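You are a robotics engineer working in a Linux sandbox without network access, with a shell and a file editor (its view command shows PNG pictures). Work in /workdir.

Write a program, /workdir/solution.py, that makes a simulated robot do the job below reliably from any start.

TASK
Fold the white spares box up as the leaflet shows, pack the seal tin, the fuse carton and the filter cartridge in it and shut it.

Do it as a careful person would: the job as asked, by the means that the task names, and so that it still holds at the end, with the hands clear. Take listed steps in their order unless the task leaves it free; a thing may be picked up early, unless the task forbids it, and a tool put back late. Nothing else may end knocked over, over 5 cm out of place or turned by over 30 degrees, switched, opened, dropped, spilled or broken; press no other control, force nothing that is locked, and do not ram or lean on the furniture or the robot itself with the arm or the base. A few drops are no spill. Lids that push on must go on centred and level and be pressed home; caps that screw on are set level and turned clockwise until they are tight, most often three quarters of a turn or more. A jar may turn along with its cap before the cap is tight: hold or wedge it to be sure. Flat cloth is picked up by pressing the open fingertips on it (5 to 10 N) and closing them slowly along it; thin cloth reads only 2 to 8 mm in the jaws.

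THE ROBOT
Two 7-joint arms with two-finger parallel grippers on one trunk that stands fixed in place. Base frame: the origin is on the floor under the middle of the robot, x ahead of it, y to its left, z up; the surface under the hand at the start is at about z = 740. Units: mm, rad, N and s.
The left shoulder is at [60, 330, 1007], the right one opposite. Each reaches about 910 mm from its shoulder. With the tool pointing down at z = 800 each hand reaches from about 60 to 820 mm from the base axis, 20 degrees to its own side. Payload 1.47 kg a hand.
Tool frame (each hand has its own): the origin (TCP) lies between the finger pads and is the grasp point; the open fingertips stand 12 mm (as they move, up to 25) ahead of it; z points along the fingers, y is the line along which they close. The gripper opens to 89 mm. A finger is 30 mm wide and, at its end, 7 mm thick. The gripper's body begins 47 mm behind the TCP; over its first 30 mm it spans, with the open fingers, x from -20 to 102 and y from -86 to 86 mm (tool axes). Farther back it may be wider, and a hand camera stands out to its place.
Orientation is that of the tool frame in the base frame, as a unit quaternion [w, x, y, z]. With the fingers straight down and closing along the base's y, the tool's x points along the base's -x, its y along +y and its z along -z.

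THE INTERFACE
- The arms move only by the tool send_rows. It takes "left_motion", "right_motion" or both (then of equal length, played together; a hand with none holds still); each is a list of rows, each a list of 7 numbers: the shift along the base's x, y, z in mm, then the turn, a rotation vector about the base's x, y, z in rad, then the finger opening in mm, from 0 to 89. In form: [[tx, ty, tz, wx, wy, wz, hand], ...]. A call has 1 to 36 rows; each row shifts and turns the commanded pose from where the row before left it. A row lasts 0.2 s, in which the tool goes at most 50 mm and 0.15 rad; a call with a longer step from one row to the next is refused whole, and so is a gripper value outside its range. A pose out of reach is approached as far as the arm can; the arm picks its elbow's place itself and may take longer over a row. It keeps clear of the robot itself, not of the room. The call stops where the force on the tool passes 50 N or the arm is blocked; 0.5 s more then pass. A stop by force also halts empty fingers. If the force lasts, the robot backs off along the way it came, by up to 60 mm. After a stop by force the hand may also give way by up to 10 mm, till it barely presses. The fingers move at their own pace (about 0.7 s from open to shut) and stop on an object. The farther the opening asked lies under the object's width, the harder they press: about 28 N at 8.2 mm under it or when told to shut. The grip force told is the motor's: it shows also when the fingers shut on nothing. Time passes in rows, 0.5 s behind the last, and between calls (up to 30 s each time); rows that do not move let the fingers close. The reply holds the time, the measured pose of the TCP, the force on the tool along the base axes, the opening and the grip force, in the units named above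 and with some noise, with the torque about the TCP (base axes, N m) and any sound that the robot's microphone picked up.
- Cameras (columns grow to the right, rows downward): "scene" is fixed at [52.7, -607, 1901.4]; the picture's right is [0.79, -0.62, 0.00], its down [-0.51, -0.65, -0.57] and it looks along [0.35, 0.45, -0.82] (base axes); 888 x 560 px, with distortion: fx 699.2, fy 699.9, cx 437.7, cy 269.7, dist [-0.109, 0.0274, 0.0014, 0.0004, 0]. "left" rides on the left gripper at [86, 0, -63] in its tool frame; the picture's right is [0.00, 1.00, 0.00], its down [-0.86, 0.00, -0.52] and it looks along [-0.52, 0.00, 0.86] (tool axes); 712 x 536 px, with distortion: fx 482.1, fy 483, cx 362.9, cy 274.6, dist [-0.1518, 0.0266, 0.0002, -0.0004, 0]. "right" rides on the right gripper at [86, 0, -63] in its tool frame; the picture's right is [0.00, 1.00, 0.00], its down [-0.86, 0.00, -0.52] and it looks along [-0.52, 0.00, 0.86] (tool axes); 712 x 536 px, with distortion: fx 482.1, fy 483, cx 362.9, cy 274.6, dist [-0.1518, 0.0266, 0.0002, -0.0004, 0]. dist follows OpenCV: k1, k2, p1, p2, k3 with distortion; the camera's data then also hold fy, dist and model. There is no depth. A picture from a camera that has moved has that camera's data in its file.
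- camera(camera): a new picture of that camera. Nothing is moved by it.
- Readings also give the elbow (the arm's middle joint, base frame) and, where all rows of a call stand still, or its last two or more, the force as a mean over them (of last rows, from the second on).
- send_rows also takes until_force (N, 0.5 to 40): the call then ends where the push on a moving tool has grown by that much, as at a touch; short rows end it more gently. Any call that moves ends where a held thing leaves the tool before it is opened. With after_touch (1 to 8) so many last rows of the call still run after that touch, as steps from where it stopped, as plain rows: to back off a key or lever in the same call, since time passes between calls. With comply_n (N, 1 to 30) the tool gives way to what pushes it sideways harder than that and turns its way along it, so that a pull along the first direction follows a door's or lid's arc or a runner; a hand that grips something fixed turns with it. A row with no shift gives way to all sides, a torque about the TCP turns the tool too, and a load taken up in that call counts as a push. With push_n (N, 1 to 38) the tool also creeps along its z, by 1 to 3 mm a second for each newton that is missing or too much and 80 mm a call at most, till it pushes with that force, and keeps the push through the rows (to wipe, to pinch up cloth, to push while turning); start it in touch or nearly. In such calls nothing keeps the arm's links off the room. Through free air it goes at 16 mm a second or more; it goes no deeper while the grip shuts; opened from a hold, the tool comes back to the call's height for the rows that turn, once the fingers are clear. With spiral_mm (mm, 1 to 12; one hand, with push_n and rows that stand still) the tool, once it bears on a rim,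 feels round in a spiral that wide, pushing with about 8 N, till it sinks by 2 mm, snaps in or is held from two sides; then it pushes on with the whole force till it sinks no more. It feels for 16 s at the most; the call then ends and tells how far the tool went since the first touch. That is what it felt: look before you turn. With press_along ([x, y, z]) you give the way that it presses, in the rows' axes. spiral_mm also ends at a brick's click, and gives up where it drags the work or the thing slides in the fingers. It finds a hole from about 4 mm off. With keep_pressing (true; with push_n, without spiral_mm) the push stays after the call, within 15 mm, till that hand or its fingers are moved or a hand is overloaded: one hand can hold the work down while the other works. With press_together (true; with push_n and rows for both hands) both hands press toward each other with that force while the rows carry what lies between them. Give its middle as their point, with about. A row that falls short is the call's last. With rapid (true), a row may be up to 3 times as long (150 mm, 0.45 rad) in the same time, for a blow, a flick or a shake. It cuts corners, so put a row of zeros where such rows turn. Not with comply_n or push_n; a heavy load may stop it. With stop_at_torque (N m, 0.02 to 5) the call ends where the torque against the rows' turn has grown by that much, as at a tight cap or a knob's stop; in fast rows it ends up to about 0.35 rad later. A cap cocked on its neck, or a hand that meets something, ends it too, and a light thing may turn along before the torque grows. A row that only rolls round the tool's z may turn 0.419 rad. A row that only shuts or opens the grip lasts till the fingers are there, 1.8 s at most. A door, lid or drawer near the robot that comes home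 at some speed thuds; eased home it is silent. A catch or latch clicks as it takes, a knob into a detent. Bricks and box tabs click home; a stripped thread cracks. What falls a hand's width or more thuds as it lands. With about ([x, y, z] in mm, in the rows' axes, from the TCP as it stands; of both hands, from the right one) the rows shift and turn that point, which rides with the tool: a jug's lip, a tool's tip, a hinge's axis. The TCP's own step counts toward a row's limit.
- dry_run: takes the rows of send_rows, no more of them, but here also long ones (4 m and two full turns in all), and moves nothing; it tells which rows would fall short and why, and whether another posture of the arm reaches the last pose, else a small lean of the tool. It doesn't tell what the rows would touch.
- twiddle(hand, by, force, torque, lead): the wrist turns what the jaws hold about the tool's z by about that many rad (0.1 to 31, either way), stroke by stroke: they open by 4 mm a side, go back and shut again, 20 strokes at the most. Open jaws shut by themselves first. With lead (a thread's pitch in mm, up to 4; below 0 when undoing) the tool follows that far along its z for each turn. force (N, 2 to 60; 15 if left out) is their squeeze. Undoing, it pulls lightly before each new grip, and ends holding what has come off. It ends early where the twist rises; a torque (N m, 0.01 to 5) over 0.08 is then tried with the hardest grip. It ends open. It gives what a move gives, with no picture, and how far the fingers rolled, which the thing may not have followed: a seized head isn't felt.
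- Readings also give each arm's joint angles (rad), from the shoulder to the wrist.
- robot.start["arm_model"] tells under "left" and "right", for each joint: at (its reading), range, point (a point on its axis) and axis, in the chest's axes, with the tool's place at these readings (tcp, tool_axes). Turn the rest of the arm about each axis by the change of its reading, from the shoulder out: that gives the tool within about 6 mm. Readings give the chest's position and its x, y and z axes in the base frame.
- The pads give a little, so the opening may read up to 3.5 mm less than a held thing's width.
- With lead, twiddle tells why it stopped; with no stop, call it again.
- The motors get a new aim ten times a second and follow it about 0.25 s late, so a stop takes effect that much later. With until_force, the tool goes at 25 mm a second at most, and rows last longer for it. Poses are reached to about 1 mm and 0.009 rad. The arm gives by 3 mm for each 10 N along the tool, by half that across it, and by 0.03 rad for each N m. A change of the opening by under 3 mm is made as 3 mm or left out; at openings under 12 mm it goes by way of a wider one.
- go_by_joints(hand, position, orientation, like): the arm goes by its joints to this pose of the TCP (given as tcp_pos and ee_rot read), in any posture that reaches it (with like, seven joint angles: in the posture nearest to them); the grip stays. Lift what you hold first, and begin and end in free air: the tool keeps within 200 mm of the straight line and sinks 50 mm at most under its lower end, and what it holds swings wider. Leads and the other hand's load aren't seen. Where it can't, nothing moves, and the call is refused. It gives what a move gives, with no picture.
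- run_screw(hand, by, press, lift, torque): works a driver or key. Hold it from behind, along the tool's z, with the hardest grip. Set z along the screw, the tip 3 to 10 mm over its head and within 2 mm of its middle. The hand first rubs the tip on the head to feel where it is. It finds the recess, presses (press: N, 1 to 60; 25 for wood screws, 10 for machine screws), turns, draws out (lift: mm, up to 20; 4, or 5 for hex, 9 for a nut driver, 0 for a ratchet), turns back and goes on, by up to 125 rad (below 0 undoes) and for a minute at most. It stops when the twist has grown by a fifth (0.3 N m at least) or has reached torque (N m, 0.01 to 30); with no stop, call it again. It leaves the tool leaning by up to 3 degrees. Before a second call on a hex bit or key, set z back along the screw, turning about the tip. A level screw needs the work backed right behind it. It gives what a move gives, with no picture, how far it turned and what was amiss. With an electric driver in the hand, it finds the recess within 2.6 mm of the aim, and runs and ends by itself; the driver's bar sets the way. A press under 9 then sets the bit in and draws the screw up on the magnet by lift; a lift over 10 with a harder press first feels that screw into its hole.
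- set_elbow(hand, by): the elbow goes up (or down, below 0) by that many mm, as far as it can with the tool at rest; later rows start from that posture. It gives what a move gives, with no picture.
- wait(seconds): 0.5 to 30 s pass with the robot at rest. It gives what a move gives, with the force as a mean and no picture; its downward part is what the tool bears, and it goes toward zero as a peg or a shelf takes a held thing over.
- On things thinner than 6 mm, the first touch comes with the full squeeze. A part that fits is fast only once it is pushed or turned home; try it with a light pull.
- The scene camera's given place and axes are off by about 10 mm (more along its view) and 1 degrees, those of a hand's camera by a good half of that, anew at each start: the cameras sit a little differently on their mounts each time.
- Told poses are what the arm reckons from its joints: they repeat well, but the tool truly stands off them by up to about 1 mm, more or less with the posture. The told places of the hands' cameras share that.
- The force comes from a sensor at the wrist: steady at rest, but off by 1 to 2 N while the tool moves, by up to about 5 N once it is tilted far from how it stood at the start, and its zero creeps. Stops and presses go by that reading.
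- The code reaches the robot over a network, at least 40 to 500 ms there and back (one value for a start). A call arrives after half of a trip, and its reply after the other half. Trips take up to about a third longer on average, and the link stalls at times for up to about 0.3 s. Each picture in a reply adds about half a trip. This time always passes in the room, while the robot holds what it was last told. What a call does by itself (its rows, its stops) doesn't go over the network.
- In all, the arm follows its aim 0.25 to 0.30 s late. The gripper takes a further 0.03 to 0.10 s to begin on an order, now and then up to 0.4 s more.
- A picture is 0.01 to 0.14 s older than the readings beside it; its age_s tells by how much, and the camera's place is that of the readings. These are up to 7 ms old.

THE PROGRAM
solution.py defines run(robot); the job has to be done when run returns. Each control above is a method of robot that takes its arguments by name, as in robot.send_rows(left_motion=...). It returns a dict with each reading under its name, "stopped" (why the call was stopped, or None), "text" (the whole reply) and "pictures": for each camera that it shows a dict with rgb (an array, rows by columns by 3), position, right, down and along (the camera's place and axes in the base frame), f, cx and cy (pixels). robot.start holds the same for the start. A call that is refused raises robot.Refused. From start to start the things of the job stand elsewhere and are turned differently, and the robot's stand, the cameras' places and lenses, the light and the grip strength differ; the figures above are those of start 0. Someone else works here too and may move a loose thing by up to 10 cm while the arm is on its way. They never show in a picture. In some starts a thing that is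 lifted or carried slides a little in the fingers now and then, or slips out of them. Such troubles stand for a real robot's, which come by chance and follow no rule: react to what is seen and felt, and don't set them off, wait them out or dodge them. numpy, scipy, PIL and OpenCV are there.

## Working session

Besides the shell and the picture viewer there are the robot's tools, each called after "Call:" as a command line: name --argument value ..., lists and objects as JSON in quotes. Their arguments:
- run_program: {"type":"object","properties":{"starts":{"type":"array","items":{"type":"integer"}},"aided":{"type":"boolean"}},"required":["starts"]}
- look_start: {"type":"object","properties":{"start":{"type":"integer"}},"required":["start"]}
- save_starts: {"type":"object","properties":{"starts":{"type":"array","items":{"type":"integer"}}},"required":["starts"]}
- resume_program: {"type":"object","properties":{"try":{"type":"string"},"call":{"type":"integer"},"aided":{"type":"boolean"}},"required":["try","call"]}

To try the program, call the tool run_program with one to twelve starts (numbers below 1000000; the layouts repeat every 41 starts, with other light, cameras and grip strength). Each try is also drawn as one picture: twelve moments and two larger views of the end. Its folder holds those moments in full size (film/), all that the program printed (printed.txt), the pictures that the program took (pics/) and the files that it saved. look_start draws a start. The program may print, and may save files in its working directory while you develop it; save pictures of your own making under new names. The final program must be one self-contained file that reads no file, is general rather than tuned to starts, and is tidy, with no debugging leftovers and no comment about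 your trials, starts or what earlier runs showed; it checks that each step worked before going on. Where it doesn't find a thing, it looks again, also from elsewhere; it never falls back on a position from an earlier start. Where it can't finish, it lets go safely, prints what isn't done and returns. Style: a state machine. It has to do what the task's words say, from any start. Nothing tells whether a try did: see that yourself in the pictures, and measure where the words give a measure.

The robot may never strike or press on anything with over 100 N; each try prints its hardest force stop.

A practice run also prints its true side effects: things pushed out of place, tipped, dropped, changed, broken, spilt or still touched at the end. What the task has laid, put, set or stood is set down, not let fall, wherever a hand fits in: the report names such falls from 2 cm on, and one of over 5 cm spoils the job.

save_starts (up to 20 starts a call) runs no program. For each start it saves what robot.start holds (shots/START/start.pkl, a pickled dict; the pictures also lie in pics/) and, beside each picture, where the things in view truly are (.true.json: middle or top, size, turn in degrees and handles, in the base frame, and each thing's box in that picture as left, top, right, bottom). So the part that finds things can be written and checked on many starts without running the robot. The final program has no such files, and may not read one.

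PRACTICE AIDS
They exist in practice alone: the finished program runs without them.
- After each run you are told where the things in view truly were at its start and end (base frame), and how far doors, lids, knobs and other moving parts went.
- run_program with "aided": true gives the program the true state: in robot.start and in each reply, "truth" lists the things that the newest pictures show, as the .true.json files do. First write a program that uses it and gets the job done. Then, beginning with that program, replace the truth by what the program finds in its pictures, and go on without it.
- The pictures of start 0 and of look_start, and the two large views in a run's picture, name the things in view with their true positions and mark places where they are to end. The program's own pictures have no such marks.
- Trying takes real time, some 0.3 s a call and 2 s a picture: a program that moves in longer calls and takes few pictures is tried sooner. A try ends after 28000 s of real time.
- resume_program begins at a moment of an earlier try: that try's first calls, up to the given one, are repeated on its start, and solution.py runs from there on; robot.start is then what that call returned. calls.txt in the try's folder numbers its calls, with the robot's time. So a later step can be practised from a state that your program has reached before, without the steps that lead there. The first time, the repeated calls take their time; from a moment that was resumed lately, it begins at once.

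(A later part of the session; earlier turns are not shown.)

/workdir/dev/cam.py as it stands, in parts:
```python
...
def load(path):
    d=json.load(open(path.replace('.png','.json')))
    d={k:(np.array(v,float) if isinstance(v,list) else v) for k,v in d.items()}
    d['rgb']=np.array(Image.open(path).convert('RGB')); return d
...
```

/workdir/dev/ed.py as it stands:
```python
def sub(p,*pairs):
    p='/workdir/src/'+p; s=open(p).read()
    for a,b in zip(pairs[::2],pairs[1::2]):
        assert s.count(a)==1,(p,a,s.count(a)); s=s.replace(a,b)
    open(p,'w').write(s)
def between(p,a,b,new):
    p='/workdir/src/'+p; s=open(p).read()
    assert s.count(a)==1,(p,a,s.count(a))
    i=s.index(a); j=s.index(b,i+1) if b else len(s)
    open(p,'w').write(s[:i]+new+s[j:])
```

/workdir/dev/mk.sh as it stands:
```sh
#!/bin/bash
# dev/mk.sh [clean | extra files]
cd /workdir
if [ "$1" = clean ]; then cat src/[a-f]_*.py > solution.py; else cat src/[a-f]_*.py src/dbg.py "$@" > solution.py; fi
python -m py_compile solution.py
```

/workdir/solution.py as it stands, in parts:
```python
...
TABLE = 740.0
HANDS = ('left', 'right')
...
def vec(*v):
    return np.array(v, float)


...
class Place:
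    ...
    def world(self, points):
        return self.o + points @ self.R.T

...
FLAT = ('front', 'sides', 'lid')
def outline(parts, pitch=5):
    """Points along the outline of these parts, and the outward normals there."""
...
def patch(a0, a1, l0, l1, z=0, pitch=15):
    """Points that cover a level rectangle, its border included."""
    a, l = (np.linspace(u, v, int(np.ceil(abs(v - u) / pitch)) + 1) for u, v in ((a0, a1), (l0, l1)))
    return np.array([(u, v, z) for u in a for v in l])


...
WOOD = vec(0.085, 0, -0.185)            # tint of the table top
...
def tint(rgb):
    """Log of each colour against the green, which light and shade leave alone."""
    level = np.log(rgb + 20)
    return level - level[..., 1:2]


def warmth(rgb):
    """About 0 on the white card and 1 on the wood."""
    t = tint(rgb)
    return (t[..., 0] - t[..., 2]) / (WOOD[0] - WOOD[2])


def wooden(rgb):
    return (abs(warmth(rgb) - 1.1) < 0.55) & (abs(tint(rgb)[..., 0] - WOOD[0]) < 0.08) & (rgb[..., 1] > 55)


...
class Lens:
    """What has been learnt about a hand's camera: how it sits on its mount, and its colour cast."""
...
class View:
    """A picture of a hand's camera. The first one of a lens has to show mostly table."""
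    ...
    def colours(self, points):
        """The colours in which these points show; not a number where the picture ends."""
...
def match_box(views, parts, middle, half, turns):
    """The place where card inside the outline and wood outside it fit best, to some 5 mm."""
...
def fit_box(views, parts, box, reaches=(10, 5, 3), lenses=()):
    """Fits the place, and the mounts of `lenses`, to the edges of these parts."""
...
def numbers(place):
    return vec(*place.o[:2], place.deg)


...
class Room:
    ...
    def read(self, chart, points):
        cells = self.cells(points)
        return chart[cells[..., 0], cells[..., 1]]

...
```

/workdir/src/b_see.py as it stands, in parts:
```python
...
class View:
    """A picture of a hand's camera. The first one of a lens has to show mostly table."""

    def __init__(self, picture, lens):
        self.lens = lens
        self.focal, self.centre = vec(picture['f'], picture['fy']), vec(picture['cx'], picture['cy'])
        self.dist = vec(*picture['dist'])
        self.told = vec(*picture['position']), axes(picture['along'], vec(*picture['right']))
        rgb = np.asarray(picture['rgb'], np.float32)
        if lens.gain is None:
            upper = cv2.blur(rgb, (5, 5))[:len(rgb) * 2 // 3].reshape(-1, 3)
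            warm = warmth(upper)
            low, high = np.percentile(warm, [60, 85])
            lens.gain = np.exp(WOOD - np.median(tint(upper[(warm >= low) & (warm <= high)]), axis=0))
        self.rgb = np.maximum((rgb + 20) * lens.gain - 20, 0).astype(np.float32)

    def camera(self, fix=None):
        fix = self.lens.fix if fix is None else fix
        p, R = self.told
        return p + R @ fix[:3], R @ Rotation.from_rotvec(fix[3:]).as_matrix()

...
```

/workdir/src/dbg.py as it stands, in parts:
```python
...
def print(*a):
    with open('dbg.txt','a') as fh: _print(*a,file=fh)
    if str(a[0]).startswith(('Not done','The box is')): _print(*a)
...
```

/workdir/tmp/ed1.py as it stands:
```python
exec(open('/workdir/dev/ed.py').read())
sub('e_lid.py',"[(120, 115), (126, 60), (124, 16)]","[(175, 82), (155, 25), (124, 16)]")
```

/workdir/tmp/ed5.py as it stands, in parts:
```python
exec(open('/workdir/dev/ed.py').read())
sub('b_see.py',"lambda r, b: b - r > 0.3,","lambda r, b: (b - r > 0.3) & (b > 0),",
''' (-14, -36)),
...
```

View /workdir/tmp/v.png

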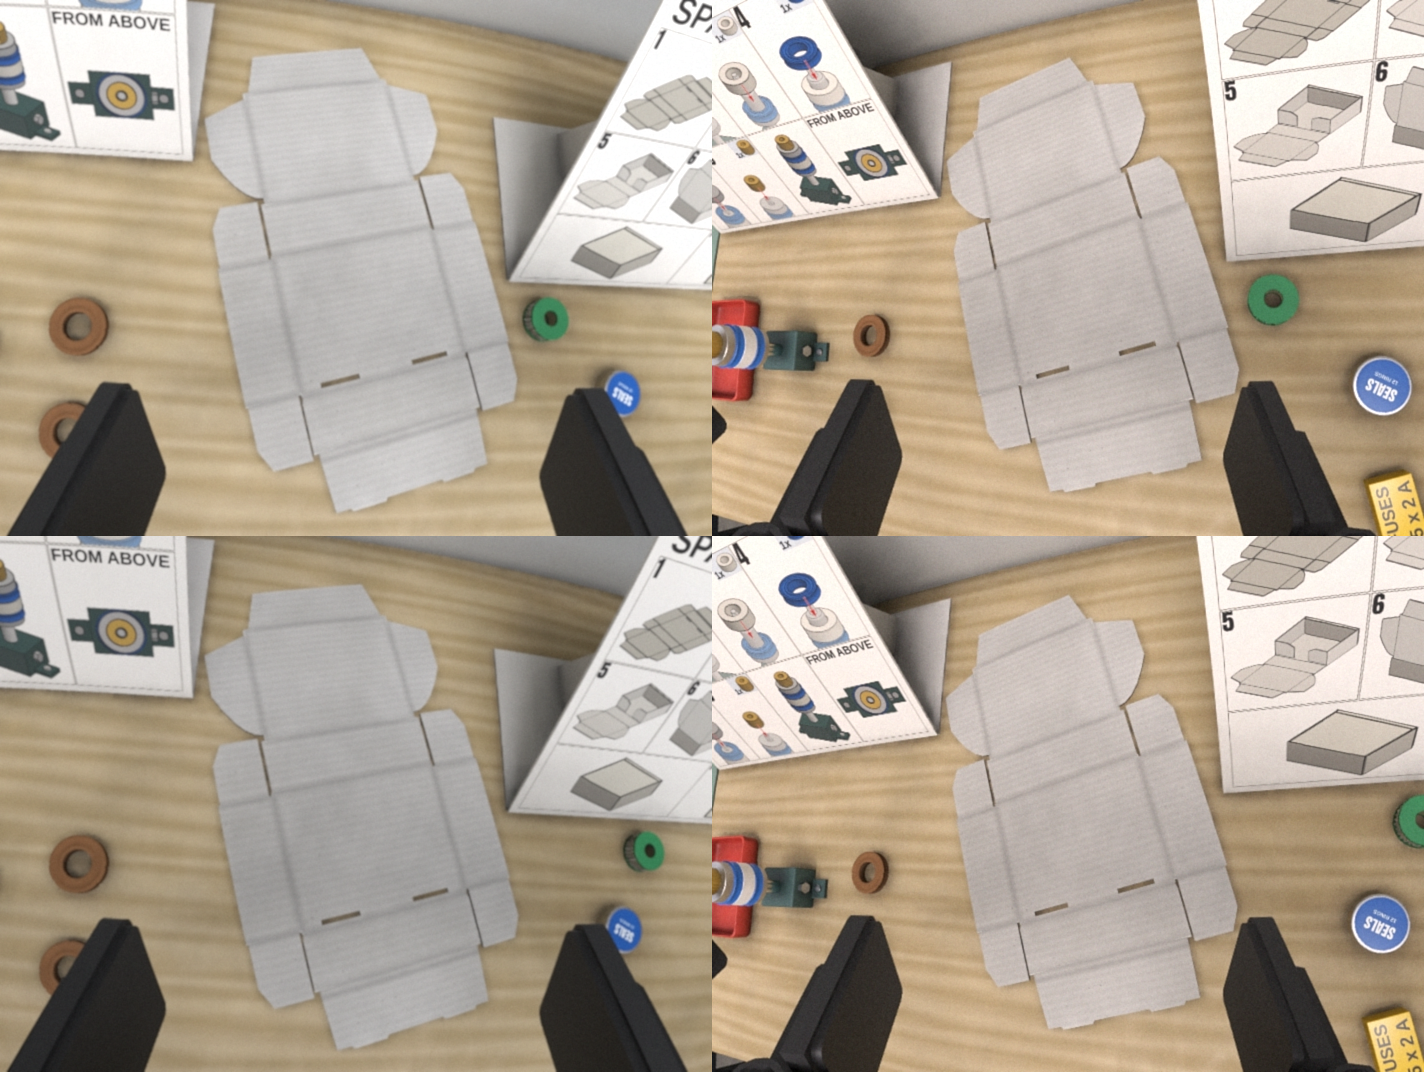

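```bash
cd /workdir && cat > tmp/rp.py <<'E'
import sys,json,cv2,numpy as np,glob,os
sys.path.insert(0,'/workdir')
import solution as S
from solution import *
def pic(f):
    j=json.load(open(f[:-4]+'.json')); j['rgb']=cv2.imread(f)[...,::-1].copy(); return j
d='runs/118_start32/pics/'
L={h:Lens() for h in HANDS}
V=lambda n:View(pic(d+n+'.png'),L[n.split('_')[1]])
views=[V(n) for n in ('006_left','007_right','009_left','012_left','014_right','017_right')]
print({h:L[h].gain for h in L})
box = match_box(views, FLAT, vec(540, 60, TABLE), 300, range(-180, 180, 4))
box = fit_box(views, FLAT, box, (14, 7, 5, 4, 3), list(L.values()))
print(numbers(box))
for pair in (('035_left','036_right'),('058_left','059_right'),('076_left','077_right')):
    vs=[V(n) for n in pair]
    for v,n in zip(vs,pair):
        for side in (-1,1):
            c=v.colours(box.world(patch(-40, 40, side * 104, side * 122)))
            print(n,side,'warm',np.round(np.percentile(warmth(c),[10,50,90]),2),'wood',wooden(c).mean().round(2))
        c=v.colours(box.world(patch(-138, -130, -60, 60))); print(n,'front warm',np.round(np.percentile(warmth(c),[10,50,90]),2),wooden(c).mean().round(2))
        c=v.colours(box.world(patch(-40, 40, 160, 180))); print(n,'table warm',np.round(np.nanpercentile(warmth(c),[10,50,90]),2),wooden(c).mean().round(2))
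ims=[cv2.imread(d+n+'.png') for n in ('006_left','007_right')]
cv2.imwrite('tmp/v.png',np.hstack(ims))
E
python tmp/rp.py
```

```text
{'left': array([0.98976187, 1.        , 1.00122354]), 'right': array([1.02026671, 1.        , 0.89198281])}
[588.93613222 227.14414564  14.83331101]
035_left -1 warm [0.   0.01 0.03] wood 0.0
035_left 1 warm [0.01 0.04 0.06] wood 0.0
035_left front warm [-0.    0.02  0.03] 0.0
035_left table warm [0.93 1.02 1.13] 1.0
036_right -1 warm [0.74 0.75 0.79] wood 1.0
036_right 1 warm [0.77 0.79 0.82] wood 1.0
036_right front warm [0.74 0.76 0.79] 1.0
036_right table warm [1.72 1.84 1.89] 0.0
058_left -1 warm [-0.    0.02  0.04] wood 0.0
058_left 1 warm [0.02 0.03 0.05] wood 0.0
058_left front warm [-0.    0.02  0.04] 0.0
058_left table warm [0.92 1.03 1.14] 1.0
059_right -1 warm [0.75 0.77 0.78] wood 1.0
059_right 1 warm [0.76 0.79 0.8 ] wood 1.0
059_right front warm [0.75 0.77 0.78] 1.0
059_right table warm [1.73 1.83 1.93] 0.0
076_left -1 warm [0.01 0.01 0.04] wood 0.0
076_left 1 warm [0.03 0.04 0.06] wood 0.0
076_left front warm [0.   0.02 0.03] 0.0
076_left table warm [0.93 1.05 1.15] 1.0
077_right -1 warm [0.75 0.76 0.79] wood 1.0
077_right 1 warm [0.75 0.78 0.8 ] wood 1.0
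077_right front warm [0.73 0.76 0.78] 1.0
077_right table warm [1.73 1.84 1.95] 0.0
```

View /workdir/tmp/v.png

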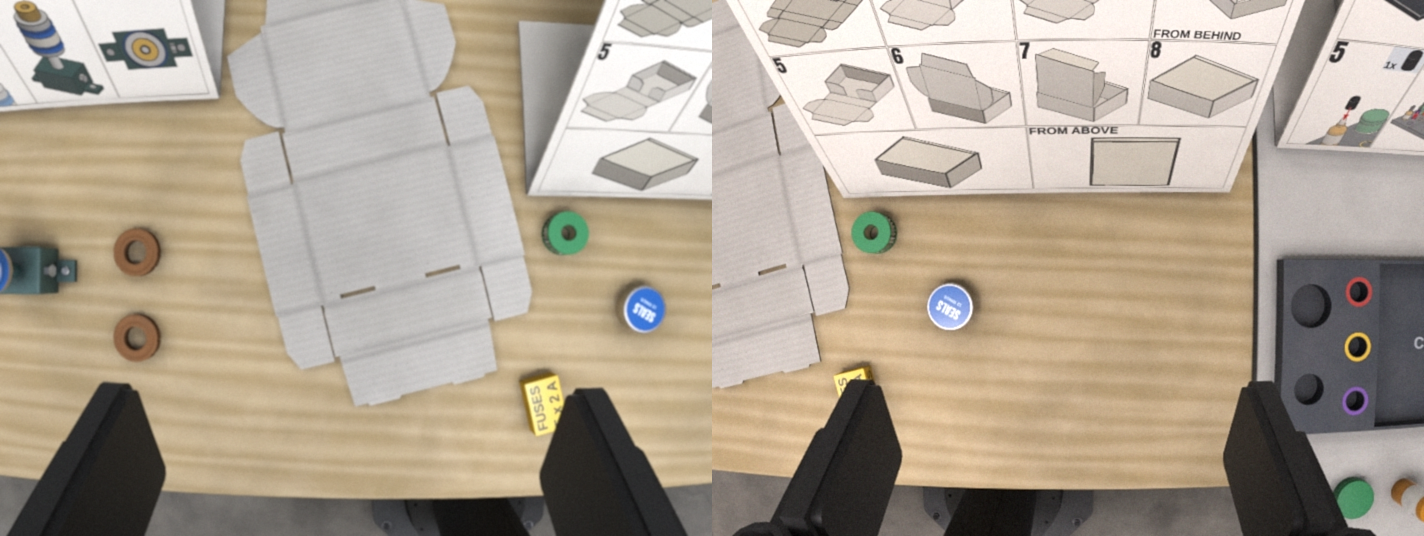

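```bash
cd /workdir && cat > tmp/wb.py <<'E'
import sys,json,cv2,numpy as np,glob,os,pickle,re
sys.path.insert(0,'/workdir')
from solution import *
from multiprocessing import Pool
def pic(f):
    j=json.load(open(f[:-4]+'.json')); j['rgb']=cv2.imread(f)[...,::-1].copy(); return j
def names(d):
    fs=sorted(f for f in os.listdir(d+'/pics') if f.endswith('.png') and not f.startswith('000'))[:6]
    return fs
runs={}
for d in sorted(glob.glob('runs/*_start*'),key=lambda s:int(s.split('/')[1].split('_')[0])):
    if not os.path.isdir(d+'/pics'): continue
    fs=names(d)
    if [f.split('_')[1][:-4] for f in fs]!=['left','right','left','left','right','right']: continue
    j=json.load(open(d+'/pics/'+fs[0][:-4]+'.json')); j2=json.load(open(d+'/pics/'+fs[1][:-4]+'.json'))
    if np.linalg.norm(np.array(j['position'])-(540,250,1240))>15 or np.linalg.norm(np.array(j2['position'])-(540,-170,1240))>15: continue
    runs[int(d.split('start')[1])]=d
print(len(runs))
def one(d):
    fs=names(d); L={h:Lens() for h in HANDS}
    P=[pic(d+'/pics/'+f) for f in fs]; H=[f.split('_')[1][:-4] for f in fs]
    views=[View(p,L[h]) for p,h in zip(P,H)]
    box = match_box(views, FLAT, vec(540, 60, TABLE), 300, range(-180, 180, 4))
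    box = fit_box(views, FLAT, box, (14, 7, 5, 4, 3), list(L.values()))
    pts,nrm=outline(FLAT); out={}
    for h in HANDS:
        g=L[h].gain.copy(); L[h].gain=np.ones(3)
        vs=[View(p,L[h]) for p,hh in zip(P,H) if hh==h]
        w=np.vstack([v.colours(box.world(pts+nrm*k)) for v in vs for k in (10,20,30)]); c=np.vstack([v.colours(box.world(pts-nrm*k)) for v in vs for k in (8,16)])
        w=w[w[:,1]>70]; c=c[c[:,1]>70]
        out[h]=dict(gain=g,wood=np.median(tint(w),axis=0),card=np.median(tint(c),axis=0),fix=L[h].fix)
    return d,fs,numbers(box),out
if __name__=='__main__':
    cv2.setNumThreads(1)
    with Pool(os.cpu_count()) as p: res=p.map(one,list(runs.values()))
    pickle.dump(res,open('tmp/wb.pkl','wb'))
    W=lambda t:(t[0]-t[2])/(WOOD[0]-WOOD[2])
    for h in HANDS:
        a=np.array([(W(o[h]['wood']),W(o[h]['card']),W(o[h]['wood']+np.log(o[h]['gain'])),W(o[h]['card']+np.log(o[h]['gain']))) for _,_,_,o in res])
        print(h,'raw wood, raw card, balanced wood, balanced card'); print(np.round(np.percentile(a,[0,1,5,50,95,99,100],axis=0),2))
        print([(res[i][0],round(a[i,3],2)) for i in np.argsort(-abs(a[:,3]))[:6]])
E
nproc; time python tmp/wb.py
```

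```text
2
132
left raw wood, raw card, balanced wood, balanced card
[[ 0.24 -0.76  0.86 -0.13]
 [ 0.55 -0.43  0.87 -0.13]
 [ 0.73 -0.27  0.9  -0.09]
 [ 1.09  0.1   0.95 -0.05]
 [ 1.45  0.44  0.99 -0.  ]
 [ 1.53  0.52  1.    0.  ]
 [ 1.67  0.67  1.01  0.02]]
[('runs/101_start339', np.float64(-0.13)), ('runs/118_start40', np.float64(-0.13)), ('runs/105_start831', np.float64(-0.12)), ('runs/111_start957', np.float64(-0.11)), ('runs/102_start834', np.float64(-0.1)), ('runs/111_start948', np.float64(-0.1))]
right raw wood, raw card, balanced wood, balanced card
[[ 0.51 -0.51  0.92 -0.09]
 [ 0.64 -0.36  0.93 -0.06]
 [ 0.74 -0.25  0.95 -0.05]
 [ 1.08  0.08  0.99 -0.01]
 [ 1.42  0.42  1.05  0.05]
 [ 1.47  0.47  1.08  0.07]
 [ 1.5   0.48  1.73  0.77]]
[('runs/118_start32', np.float64(0.77)), ('runs/102_start834', np.float64(-0.09)), ('runs/102_start843', np.float64(0.07)), ('runs/118_start40', np.float64(-0.07)), ('runs/118_start36', np.float64(0.07)), ('runs/107_start883', np.float64(-0.05))]
real	2m24.409s
user	4m37.752s
sys	0m4.873s
```

```bash
cd /workdir && cat > tmp/wb2.py <<'E'
import sys,json,cv2,numpy as np,glob,os,pickle,re
sys.path.insert(0,'/workdir')
from solution import *
res=pickle.load(open('tmp/wb.pkl','rb'))
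print('layouts',len({int(d.split('start')[1])%41 for d,_,_,_ in res}))
W=lambda t:(t[0]-t[2])/(WOOD[0]-WOOD[2])
rows={h:[] for h in HANDS}
for d,fs,b,o in res:
    for h,f in zip(HANDS,fs):
        rgb=cv2.blur(cv2.imread(d+'/pics/'+f)[...,::-1].astype(np.float32),(5,5))
        w0=W(o[h]['wood']); r=[]
        for part in (rgb[:357],rgb,rgb[134:402]):
            w=warmth(part[::2,::2]).ravel()-w0
            r+=[100*np.mean(w<-0.3),100*np.mean(w<0.3)]
        rows[h].append(r)
for h in HANDS:
    a=np.array(rows[h]); print(h,'(share cooler than wood, share not warmer) for upper, whole, middle')
    print(np.round(np.percentile(a,[0,1,5,50,95,99,100],axis=0),1))
E
python tmp/wb2.py
```

```text
layouts 41
left (share cooler than wood, share not warmer) for upper, whole, middle
[[34.3 91.9 40.3 94.2 30.4 89.4]
 [35.2 92.2 41.5 94.4 31.9 89.9]
 [36.4 92.6 45.2 94.7 33.3 90.2]
 [45.9 95.6 50.1 96.5 38.9 93.8]
 [57.6 97.9 53.3 98.4 45.2 97.7]
 [58.6 98.6 54.  98.9 49.6 98.3]
 [59.6 98.6 54.6 99.  49.6 98.4]]
right (share cooler than wood, share not warmer) for upper, whole, middle
[[ 33.3  98.6  45.9  99.   32.3  98.2]
 [ 34.2  98.7  46.1  99.   32.5  98.2]
 [ 40.2  98.7  48.   99.1  33.4  98.3]
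 [ 50.1  99.5  52.7  99.5  39.5  99.4]
 [ 64.2 100.   58.9  99.9  50.4 100. ]
 [ 68.4 100.   62.5  99.9  55.9 100. ]
 [ 73.9 100.   67.3  99.9  61.9 100. ]]
```

```bash
cd /workdir && python - <<'E'
exec(open('/workdir/dev/ed.py').read())
sub('b_see.py','''            upper = cv2.blur(rgb, (5, 5))[:len(rgb) * 2 // 3].reshape(-1, 3)
            warm = warmth(upper)
            low, high = np.percentile(warm, [60, 85])
            lens.gain = np.exp(WOOD - np.median(tint(upper[(warm >= low) & (warm <= high)]), axis=0))
''','''            smooth = cv2.blur(rgb, (5, 5))
            warm = warmth(smooth)
            table = smooth[abs(warm - np.percentile(warm, 82)) < 0.35]
            lens.gain = np.exp(WOOD - np.median(tint(table), axis=0))
''')
sub('b_see.py','''"""A picture of a hand's camera. The first one of a lens has to show mostly table."""''','''"""A picture of a hand's camera. The first one of a lens gives its colour cast: a quarter of it must be table."""''')
E
dev/mk.sh clean; awk 'length>120' solution.py
cat > tmp/wb3.py <<'E'
import sys,json,cv2,numpy as np,glob,os,pickle,re
sys.path.insert(0,'/workdir')
from solution import *
def pic(f):
    j=json.load(open(f[:-4]+'.json')); j['rgb']=cv2.imread(f)[...,::-1].copy(); return j
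res=pickle.load(open('tmp/wb.pkl','rb'))
W=lambda t:(t[0]-t[2])/(WOOD[0]-WOOD[2])
for i,h in enumerate(HANDS):
    a=[]
    for d,fs,b,o in res:
        L=Lens(); View(pic(d+'/pics/'+fs[i]),L); g=np.log(L.gain); g0=np.log(o[h]['gain'])
        w,c=o[h]['wood']+g,o[h]['card']+g
        a.append((W(w),W(c),w[0],w[2],c[0],c[2],(g-g0)[0],(g-g0)[2]))
    print(h,'warmth wood, card; tint wood r b; tint card r b; change r b'); print(np.round(np.percentile(a,[0,1,5,50,95,99,100],axis=0),3))
E
python tmp/wb3.py
```

```text
left warmth wood, card; tint wood r b; tint card r b; change r b
[[ 9.130e-01 -8.000e-02  7.500e-02 -1.860e-01 -1.100e-02 -7.000e-03
  -3.000e-03 -1.200e-02]
 [ 9.230e-01 -7.500e-02  7.600e-02 -1.850e-01 -1.100e-02 -6.000e-03
  -2.000e-03 -1.100e-02]
 [ 9.400e-01 -5.800e-02  7.900e-02 -1.840e-01 -9.000e-03 -4.000e-03
  -2.000e-03 -1.000e-02]
 [ 9.690e-01 -2.700e-02  8.200e-02 -1.800e-01 -5.000e-03  2.000e-03
   1.000e-03 -5.000e-03]
 [ 9.940e-01  4.000e-03  8.400e-02 -1.740e-01 -3.000e-03  9.000e-03
   3.000e-03  1.000e-03]
 [ 9.980e-01  1.000e-02  8.500e-02 -1.720e-01 -2.000e-03  1.200e-02
   4.000e-03  2.000e-03]
 [ 1.001e+00  1.100e-02  8.500e-02 -1.710e-01 -1.000e-03  1.300e-02
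   4.000e-03  5.000e-03]]
right warmth wood, card; tint wood r b; tint card r b; change r b
[[ 9.540e-01 -5.500e-02  8.100e-02 -1.890e-01 -7.000e-03 -6.000e-03
  -6.700e-02 -8.000e-03]
 [ 9.550e-01 -5.300e-02  8.200e-02 -1.880e-01 -4.000e-03 -6.000e-03
  -6.000e-03 -7.000e-03]
 [ 9.660e-01 -3.700e-02  8.300e-02 -1.870e-01 -3.000e-03 -5.000e-03
  -4.000e-03 -5.000e-03]
 [ 9.890e-01 -5.000e-03  8.500e-02 -1.820e-01 -2.000e-03 -0.000e+00
  -0.000e+00 -1.000e-03]
 [ 1.018e+00  1.600e-02  8.800e-02 -1.760e-01  1.000e-03  7.000e-03
   1.000e-03  9.000e-03]
 [ 1.022e+00  2.300e-02  9.000e-02 -1.750e-01  2.000e-03  1.200e-02
   2.000e-03  1.300e-02]
 [ 1.031e+00  2.500e-02  9.100e-02 -1.740e-01  4.000e-03  1.300e-02
   2.000e-03  1.370e-01]]
```

```bash
cd /workdir && dev/mk.sh && cat src/dbg.py | head -60; python - <<'E'
import cv2,numpy as np
ims=[]
for s in (30,31,33,34,35,36,37,38,39,40):
    im=cv2.imread('/workdir/runs/118_start%d/film.png'%s)[600:,:640]
    cv2.putText(im,str(s),(10,30),0,1,(0,0,255),2); ims.append(im)
ims+=[ims[0]*0]*2
cv2.imwrite('/workdir/tmp/v.png',np.vstack([np.hstack(ims[i:i+3]) for i in range(0,12,3)]))
E
```

```text
# ---- development aids
import pickle, sys, traceback
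_print=print
def print(*a):
    with open('dbg.txt','a') as fh: _print(*a,file=fh)
    if str(a[0]).startswith(('Not done','The box is')): _print(*a)
_calls=[0]; _prev=[]; TRUTH={}
def spy(robot):
    class S:
        start=robot.start; Refused=robot.Refused
        def __getattr__(s,n):
            f=getattr(robot,n)
            def g(**kw):
                r=f(**kw); _calls[0]+=1
                st=[fr.name for fr in traceback.extract_stack()[:-1] if fr.filename.endswith('solution.py') and fr.name not in('run','send','follow','go','w','<lambda>','<listcomp>','note')]
                d={k:v for k,v in r.items() if k not in('pictures','text')}; d['stack']=st; d['box']=numbers(JOB.box) if JOB.box else None
                with open('log.pkl','ab') as fh: pickle.dump((_calls[0],n,kw,d),fh)
                for t in r.get('truth',[]): TRUTH[t['name']]=t
                if r.get('heard'): print('   heard #%d'%_calls[0],r['heard'],st[-2:])
                why=r.get('stopped')
                if why and 'as much as was asked' not in why and 'left the tool' not in why: print('   STOP #%d'%_calls[0],why[:90],st[-3:])
                return r
            return g
    return S()
def ang(T):
    s=['%s=%.0f'%(''.join(w[0] for w in n.split()[3:]).upper() if len(n.split())>4 else n.split()[3],t['now']) for n,t in sorted(T.items()) if 'now' in t and abs(t['now'])>=1 and n.startswith('white')]
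    b=T.get('white spares box')
    if b: s+=['@%.0f,%.0f,%.0f'%(*b['centre'][:2],wrap(b['yaw']+90))]+(['TILT%s'%b['tilt']] if b['tilt'] else [])
    return s
def _wrap(name):
    f=getattr(Job,name)
    def w(self):
        try: nxt=f(self)
        except Trouble: nxt='!'; raise
        finally:
            a=ang(TRUTH); e=''
            b=TRUTH.get('white spares box')
            if b and self.box and name.startswith(('inspect','survey')): e='err %.0f,%.0f,%.1f'%(*(self.box.o[:2]-b['centre'][:2]),wrap(self.box.deg-b['yaw']-90))
            print('%s #%d t%.0f %s'%(name,_calls[0],self.arms.read['time_s'],e),' '.join(x for x in a if x not in _prev)); _prev[:]=a
            with open('state_%03d.pkl'%_calls[0],'wb') as fh: pickle.dump(dict(lens={h:(l.fix,l.gain) for h,l in self.lenses.items()},box=self.box and numbers(self.box),spares={n:numbers(p) for n,p in self.spares.items()},undone=self.undone,fallen=self.fallen,folded=self.folded,floor=self.arms.floor,heard=self.arms.heard),fh)
            if name=='survey' and self.room:
                with open('room.pkl','wb') as fh: pickle.dump((np.packbits(self.room.open),self.room.edge,{n:numbers(p) for n,p in self.spares.items()}),fh)
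        return nxt
    setattr(Job,name,w)
for _n in Job.STATES: _wrap(_n)
def run(robot):
    global JOB
    JOB=Job(spy(robot)); JOB.run()
```

View /workdir/tmp/v.png

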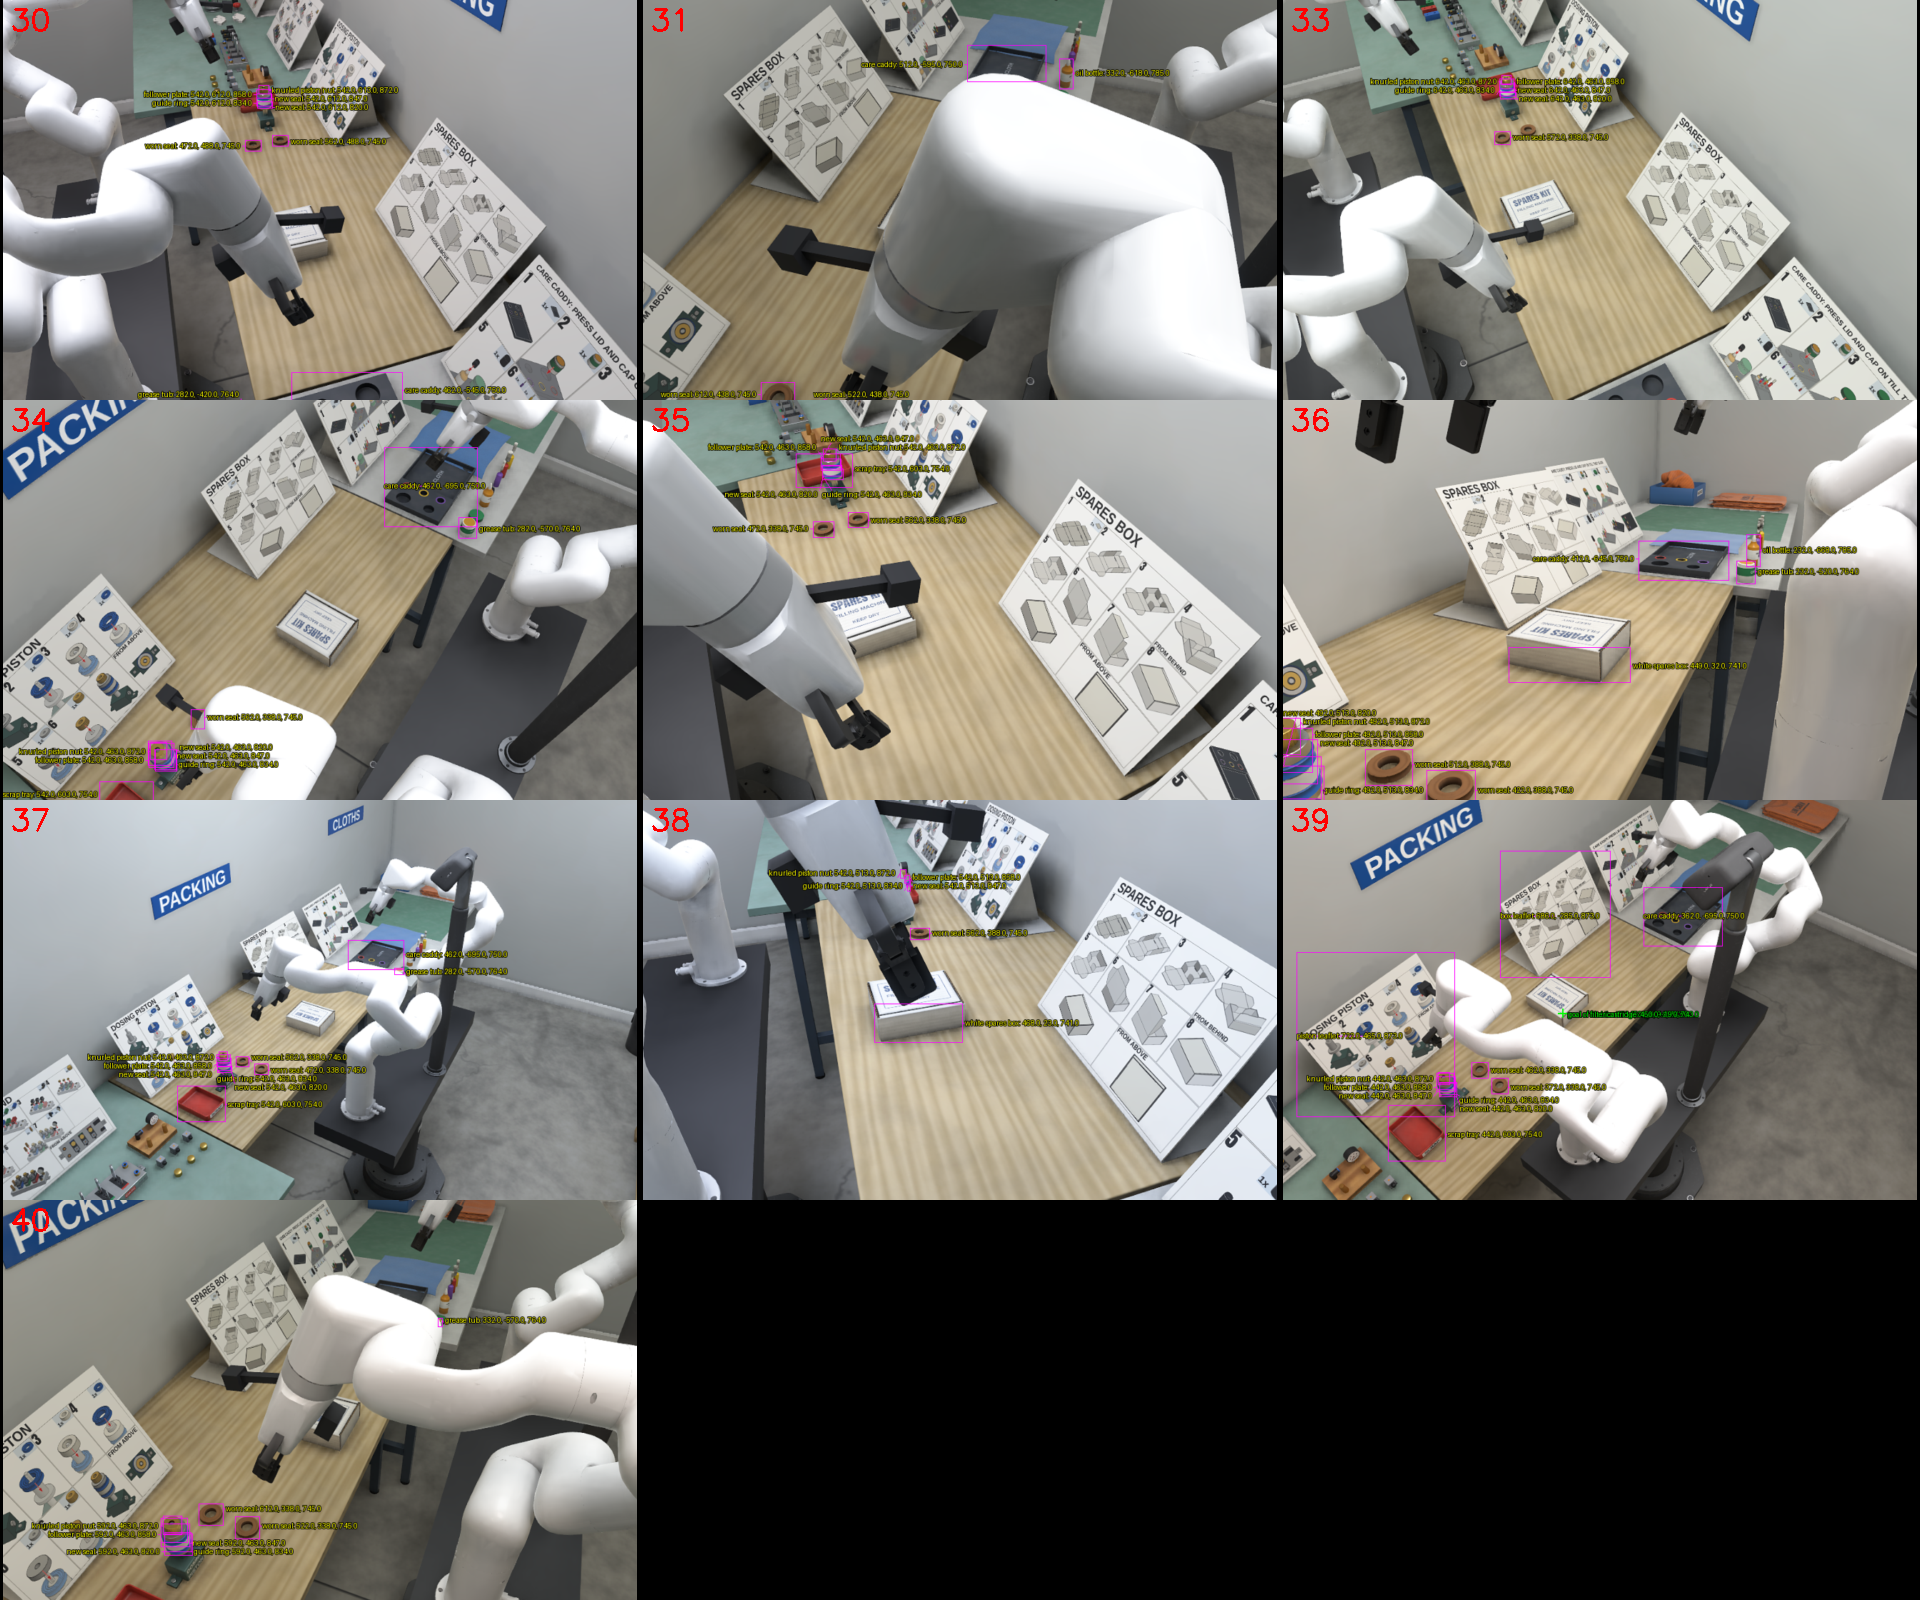

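Call:
run_program --starts '[32,1014,1015,1016,1017,1018,1019,1020,1021,1022,1023,1024]' --aided true

```text
start 32: the program ran to its end; ended at 556 s after 285 calls; force stops 0; side effects: none; picture: runs/119_start32/film.png
truly, at the start (base frame, mm): white spares box middle [591.0, 226.0, 741.0], turned -76.0 degrees; seal tin middle [506.0, -44.0, 750.0], turned 62.0 degrees; white spares box inside top [593.0, 227.0, 743.0], turned -76.0 degrees; fuse carton middle [408.0, 61.0, 750.0], turned 15.0 degrees; filter cartridge middle [584.0, 41.0, 750.0], turned 94.0 degrees; white spares box right front ear middle [528.0, 100.0, 741.0], turned to -0.0 degrees (shut 90.0, open 0.0); box leaflet middle [722.0, -129.0, 873.0], turned -89.0 degrees; white spares box left front ear middle [475.0, 307.0, 741.0], turned to -0.0 degrees (shut 90.0, open 0.0); white spares box right side middle [618.0, 123.0, 741.0], turned to -0.0 degrees (shut 90.0, open 0.0); white spares box inner wall middle [446.0, 189.0, 741.0], turned to -0.0 degrees (shut 90.0, open 0.0); white spares box left side middle [565.0, 330.0, 741.0], turned to -0.0 degrees (shut 90.0, open 0.0); knurled piston nut middle [542.0, 613.0, 872.0], turned -90.0 degrees; white spares box wall top middle [474.0, 196.0, 741.0], turned to -0.0 degrees (shut 90.0, open 0.0); worn seal middle [472.0, 488.0, 745.0], turned 90.0 degrees; follower plate middle [542.0, 613.0, 858.0], turned 90.0 degrees; white spares box front wall middle [502.0, 203.0, 741.0], turned to -0.0 degrees (shut 90.0, open 0.0)
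truly, at the end (base frame, mm): white spares box middle [445.0, 211.0, 741.0], turned -90.0 degrees; seal tin middle [506.0, -44.0, 750.0], turned 62.0 degrees; white spares box inside top [447.0, 211.0, 743.0], turned -90.0 degrees; fuse carton middle [404.0, -10.0, 750.0], turned 14.0 degrees; filter cartridge middle [533.0, -140.0, 750.0], turned 94.0 degrees; knurled piston nut middle [542.0, 613.0, 872.0], turned -90.0 degrees; grease tub middle [282.0, -420.0, 764.0], turned -90.0 degrees; follower plate middle [542.0, 613.0, 858.0], turned 90.0 degrees; new seal middle [542.0, 613.0, 847.0], turned 90.0 degrees; white spares box left front ear middle [377.0, 270.0, 772.0], turned to 80.9 degrees (shut 90.0, open 0.0); white spares box left side middle [445.0, 298.0, 767.0], turned to 78.6 degrees (shut 90.0, open 0.0); white spares box inner wall middle [332.0, 212.0, 804.0], turned to 10.3 degrees (shut 90.0, open 0.0); guide ring middle [542.0, 613.0, 834.0], turned 90.0 degrees; oil bottle middle [282.0, -568.0, 785.0], turned -90.0 degrees; care caddy middle [462.0, -545.0, 750.0], turned -90.0 degrees; worn seal middle [472.0, 488.0, 745.0], turned 90.0 degrees
truly, parts that move: white spares box right front ear turns from 90 (shut) to 0 (open) degrees: -0 at the start, -22.5 to 154.3 on the way, 81 at the end; white spares box left front ear turns from 90 (shut) to 0 (open) degrees: -0 at the start, -26.7 to 154.7 on the way, 80.9 at the end; white spares box right side turns from 90 (shut) to 0 (open) degrees: -0 at the start, -0.1 to 145.2 on the way, 77.3 at the end; white spares box inner wall turns from 90 (shut) to 0 (open) degrees: -0 at the start, -0.1 to 25.2 on the way, 10.3 at the end; white spares box left side turns from 90 (shut) to 0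 (open) degrees: -0 at the start, -0 to 146.8 on the way, 78.6 at the end; white spares box wall top turns from 90 (shut) to 0 (open) degrees: -0 at the start, -0 to 76 on the way, 34.3 at the end; white spares box front wall turns from 90 (shut) to 0 (open) degrees: -0 at the start, -0.1 to 86.9 on the way, 37.2 at the end; white spares box back wall turns from 90 (shut) to 0 (open) degrees: -0 at the start, -0 to 0.8 on the way, 0 at the end
Not done: folding the box, packing the spares, shutting the lid.

start 1014: the program ran to its end; ended at 670 s after 370 calls; force stops 1, the hardest at 50 N; side effects: none; picture: runs/119_start1014/film.png
truly, at the start (base frame, mm): white spares box middle [520.0, 252.0, 741.0], turned -78.0 degrees; seal tin middle [526.0, 49.0, 750.0], turned 0.0 degrees; white spares box inside top [522.0, 252.0, 743.0], turned -78.0 degrees; fuse carton middle [504.0, -85.0, 750.0], turned -42.0 degrees; filter cartridge middle [609.0, 82.0, 750.0], turned 123.0 degrees; white spares box left front ear middle [408.0, 338.0, 741.0], turned to -0.0 degrees (shut 90.0, open 0.0); white spares box left side middle [499.0, 357.0, 741.0], turned to -0.0 degrees (shut 90.0, open 0.0); white spares box front wall middle [430.0, 233.0, 741.0], turned to -0.0 degrees (shut 90.0, open 0.0); white spares box wall top middle [402.0, 228.0, 741.0], turned to -0.0 degrees (shut 90.0, open 0.0); white spares box inner wall middle [374.0, 222.0, 741.0], turned to -0.0 degrees (shut 90.0, open 0.0); worn seal middle [472.0, 488.0, 745.0], turned 90.0 degrees; white spares box left back ear middle [589.0, 375.0, 741.0], turned to 0.0 degrees (shut 90.0, open 0.0); white spares box back wall middle [611.0, 270.0, 741.0], turned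 to -0.0 degrees (shut 90.0, open 0.0); white spares box right front ear middle [451.0, 128.0, 741.0], turned to -0.0 degrees (shut 90.0, open 0.0); white spares box right side middle [542.0, 147.0, 741.0], turned to -0.0 degrees (shut 90.0, open 0.0); worn seal middle [562.0, 488.0, 745.0], turned 90.0 degrees
truly, at the end (base frame, mm): white spares box middle [472.0, 22.0, 741.0], turned 1.0 degrees; grease tub middle [282.0, -420.0, 764.0], turned -90.0 degrees; oil bottle middle [282.0, -568.0, 785.0], turned -90.0 degrees; care caddy middle [462.0, -545.0, 750.0], turned -90.0 degrees; purple nozzle brush middle [282.0, -675.0, 793.0], turned -90.0 degrees
truly, parts that move: white spares box left front ear turns from 90 (shut) to 0 (open) degrees: -0 at the start, -28.4 to 154.1 on the way, 89.6 at the end; white spares box left side turns from 90 (shut) to 0 (open) degrees: -0 at the start, -0 to 147.6 on the way, 89.3 at the end; white spares box front wall turns from 90 (shut) to 0 (open) degrees: -0 at the start, -0.1 to 90.5 on the way, 89.4 at the end; white spares box wall top turns from 90 (shut) to 0 (open) degrees: -0 at the start, -0 to 97.8 on the way, 90.3 at the end; white spares box inner wall turns from 90 (shut) to 0 (open) degrees: -0 at the start, -0 to 109.9 on the way, 88.9 at the end; white spares box left back ear turns from 90 (shut) to 0 (open) degrees: 0 at the start, -28.4 to 162.4 on the way, 89.4 at the end; white spares box back wall turns from 90 (shut) to 0 (open) degrees: -0 at the start, -0.5 to 90.5 on the way, 87.6 at the end; white spares box right front ear turns from 90 (shut) to 0 (open) degrees: -0 at the start, -23.4 to 155.3 on the way, 89.6 at the end
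The box is folded, packed and shut.

start 1015: the program ran to its end; ended at 624 s after 320 calls; force stops 0; side effects: none; picture: runs/119_start1015/film.png
truly, at the start (base frame, mm): white spares box middle [452.0, 103.0, 741.0], turned -84.0 degrees; seal tin middle [423.0, -122.0, 750.0], turned -16.0 degrees; white spares box inside top [454.0, 103.0, 743.0], turned -84.0 degrees; fuse carton middle [523.0, -110.0, 750.0], turned -29.0 degrees; filter cartridge middle [635.0, -94.0, 750.0], turned -84.0 degrees; white spares box right front ear middle [371.0, -13.0, 741.0], turned to -0.0 degrees (shut 90.0, open 0.0); white spares box right side middle [463.0, -4.0, 741.0], turned to -0.0 degrees (shut 90.0, open 0.0); white spares box front wall middle [360.0, 93.0, 741.0], turned to -0.0 degrees (shut 90.0, open 0.0); white spares box wall top middle [331.0, 90.0, 741.0], turned to -0.0 degrees (shut 90.0, open 0.0); white spares box inner wall middle [303.0, 87.0, 741.0], turned to -0.0 degrees (shut 90.0, open 0.0); white spares box left front ear middle [349.0, 200.0, 741.0], turned to -0.0 degrees (shut 90.0, open 0.0); white spares box right back ear middle [554.0, 6.0, 741.0], turned to 0.0 degrees (shut 90.0, open 0.0); white spares box left side middle [441.0, 209.0, 741.0], turned to -0.0 degrees (shut 90.0, open 0.0); white spares box back wall middle [544.0, 112.0, 741.0], turned to -0.0 degrees (shut 90.0, open 0.0); white spares box left back ear middle [532.0, 219.0, 741.0], turned to 0.0 degrees (shut 90.0, open 0.0); white spares box right lid wing middle [643.0, 26.0, 741.0], turned to 0.0 degrees (shut 90.0, open 0.0)
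truly, at the end (base frame, mm): white spares box middle [511.0, 21.0, 741.0], turned 0.0 degrees; grease tub middle [332.0, -470.0, 764.0], turned -90.0 degrees; knurled piston nut middle [592.0, 563.0, 872.0], turned -90.0 degrees; follower plate middle [592.0, 563.0, 858.0], turned 90.0 degrees; new seal middle [592.0, 563.0, 847.0], turned 90.0 degrees; guide ring middle [592.0, 563.0, 834.0], turned 90.0 degrees; new seal middle [592.0, 563.0, 820.0], turned 90.0 degrees; oil bottle middle [332.0, -618.0, 785.0], turned -90.0 degrees; worn seal middle [522.0, 438.0, 745.0], turned 90.0 degrees; care caddy middle [512.0, -595.0, 750.0], turned -90.0 degrees; worn seal middle [612.0, 438.0, 745.0], turned 90.0 degrees
truly, parts that move: white spares box right front ear turns from 90 (shut) to 0 (open) degrees: -0 at the start, -19.5 to 155.9 on the way, 89.6 at the end; white spares box right side turns from 90 (shut) to 0 (open) degrees: -0 at the start, -0 to 144.1 on the way, 89.6 at the end; white spares box front wall turns from 90 (shut) to 0 (open) degrees: -0 at the start, -0.1 to 90.5 on the way, 89.5 at the end; white spares box wall top turns from 90 (shut) to 0 (open) degrees: -0 at the start, -0 to 97.7 on the way, 89.5 at the end; white spares box inner wall turns from 90 (shut) to 0 (open) degrees: -0 at the start, -0.1 to 110 on the way, 90.1 at the end; white spares box left front ear turns from 90 (shut) to 0 (open) degrees: -0 at the start, -25.9 to 154.3 on the way, 89.6 at the end; white spares box right back ear turns from 90 (shut) to 0 (open) degrees: 0 at the start, -19.5 to 163.6 on the way, 89.4 at the end; white spares box left side turns from 90 (shut) to 0 (open) degrees: -0 at the start, -0 to 146.4 on the way, 89.3 at the end
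The box is folded, packed and shut.

start 1016: the program ran to its end; ended at 756 s after 370 calls; force stops 0; side effects: none; picture: runs/119_start1016/film.png
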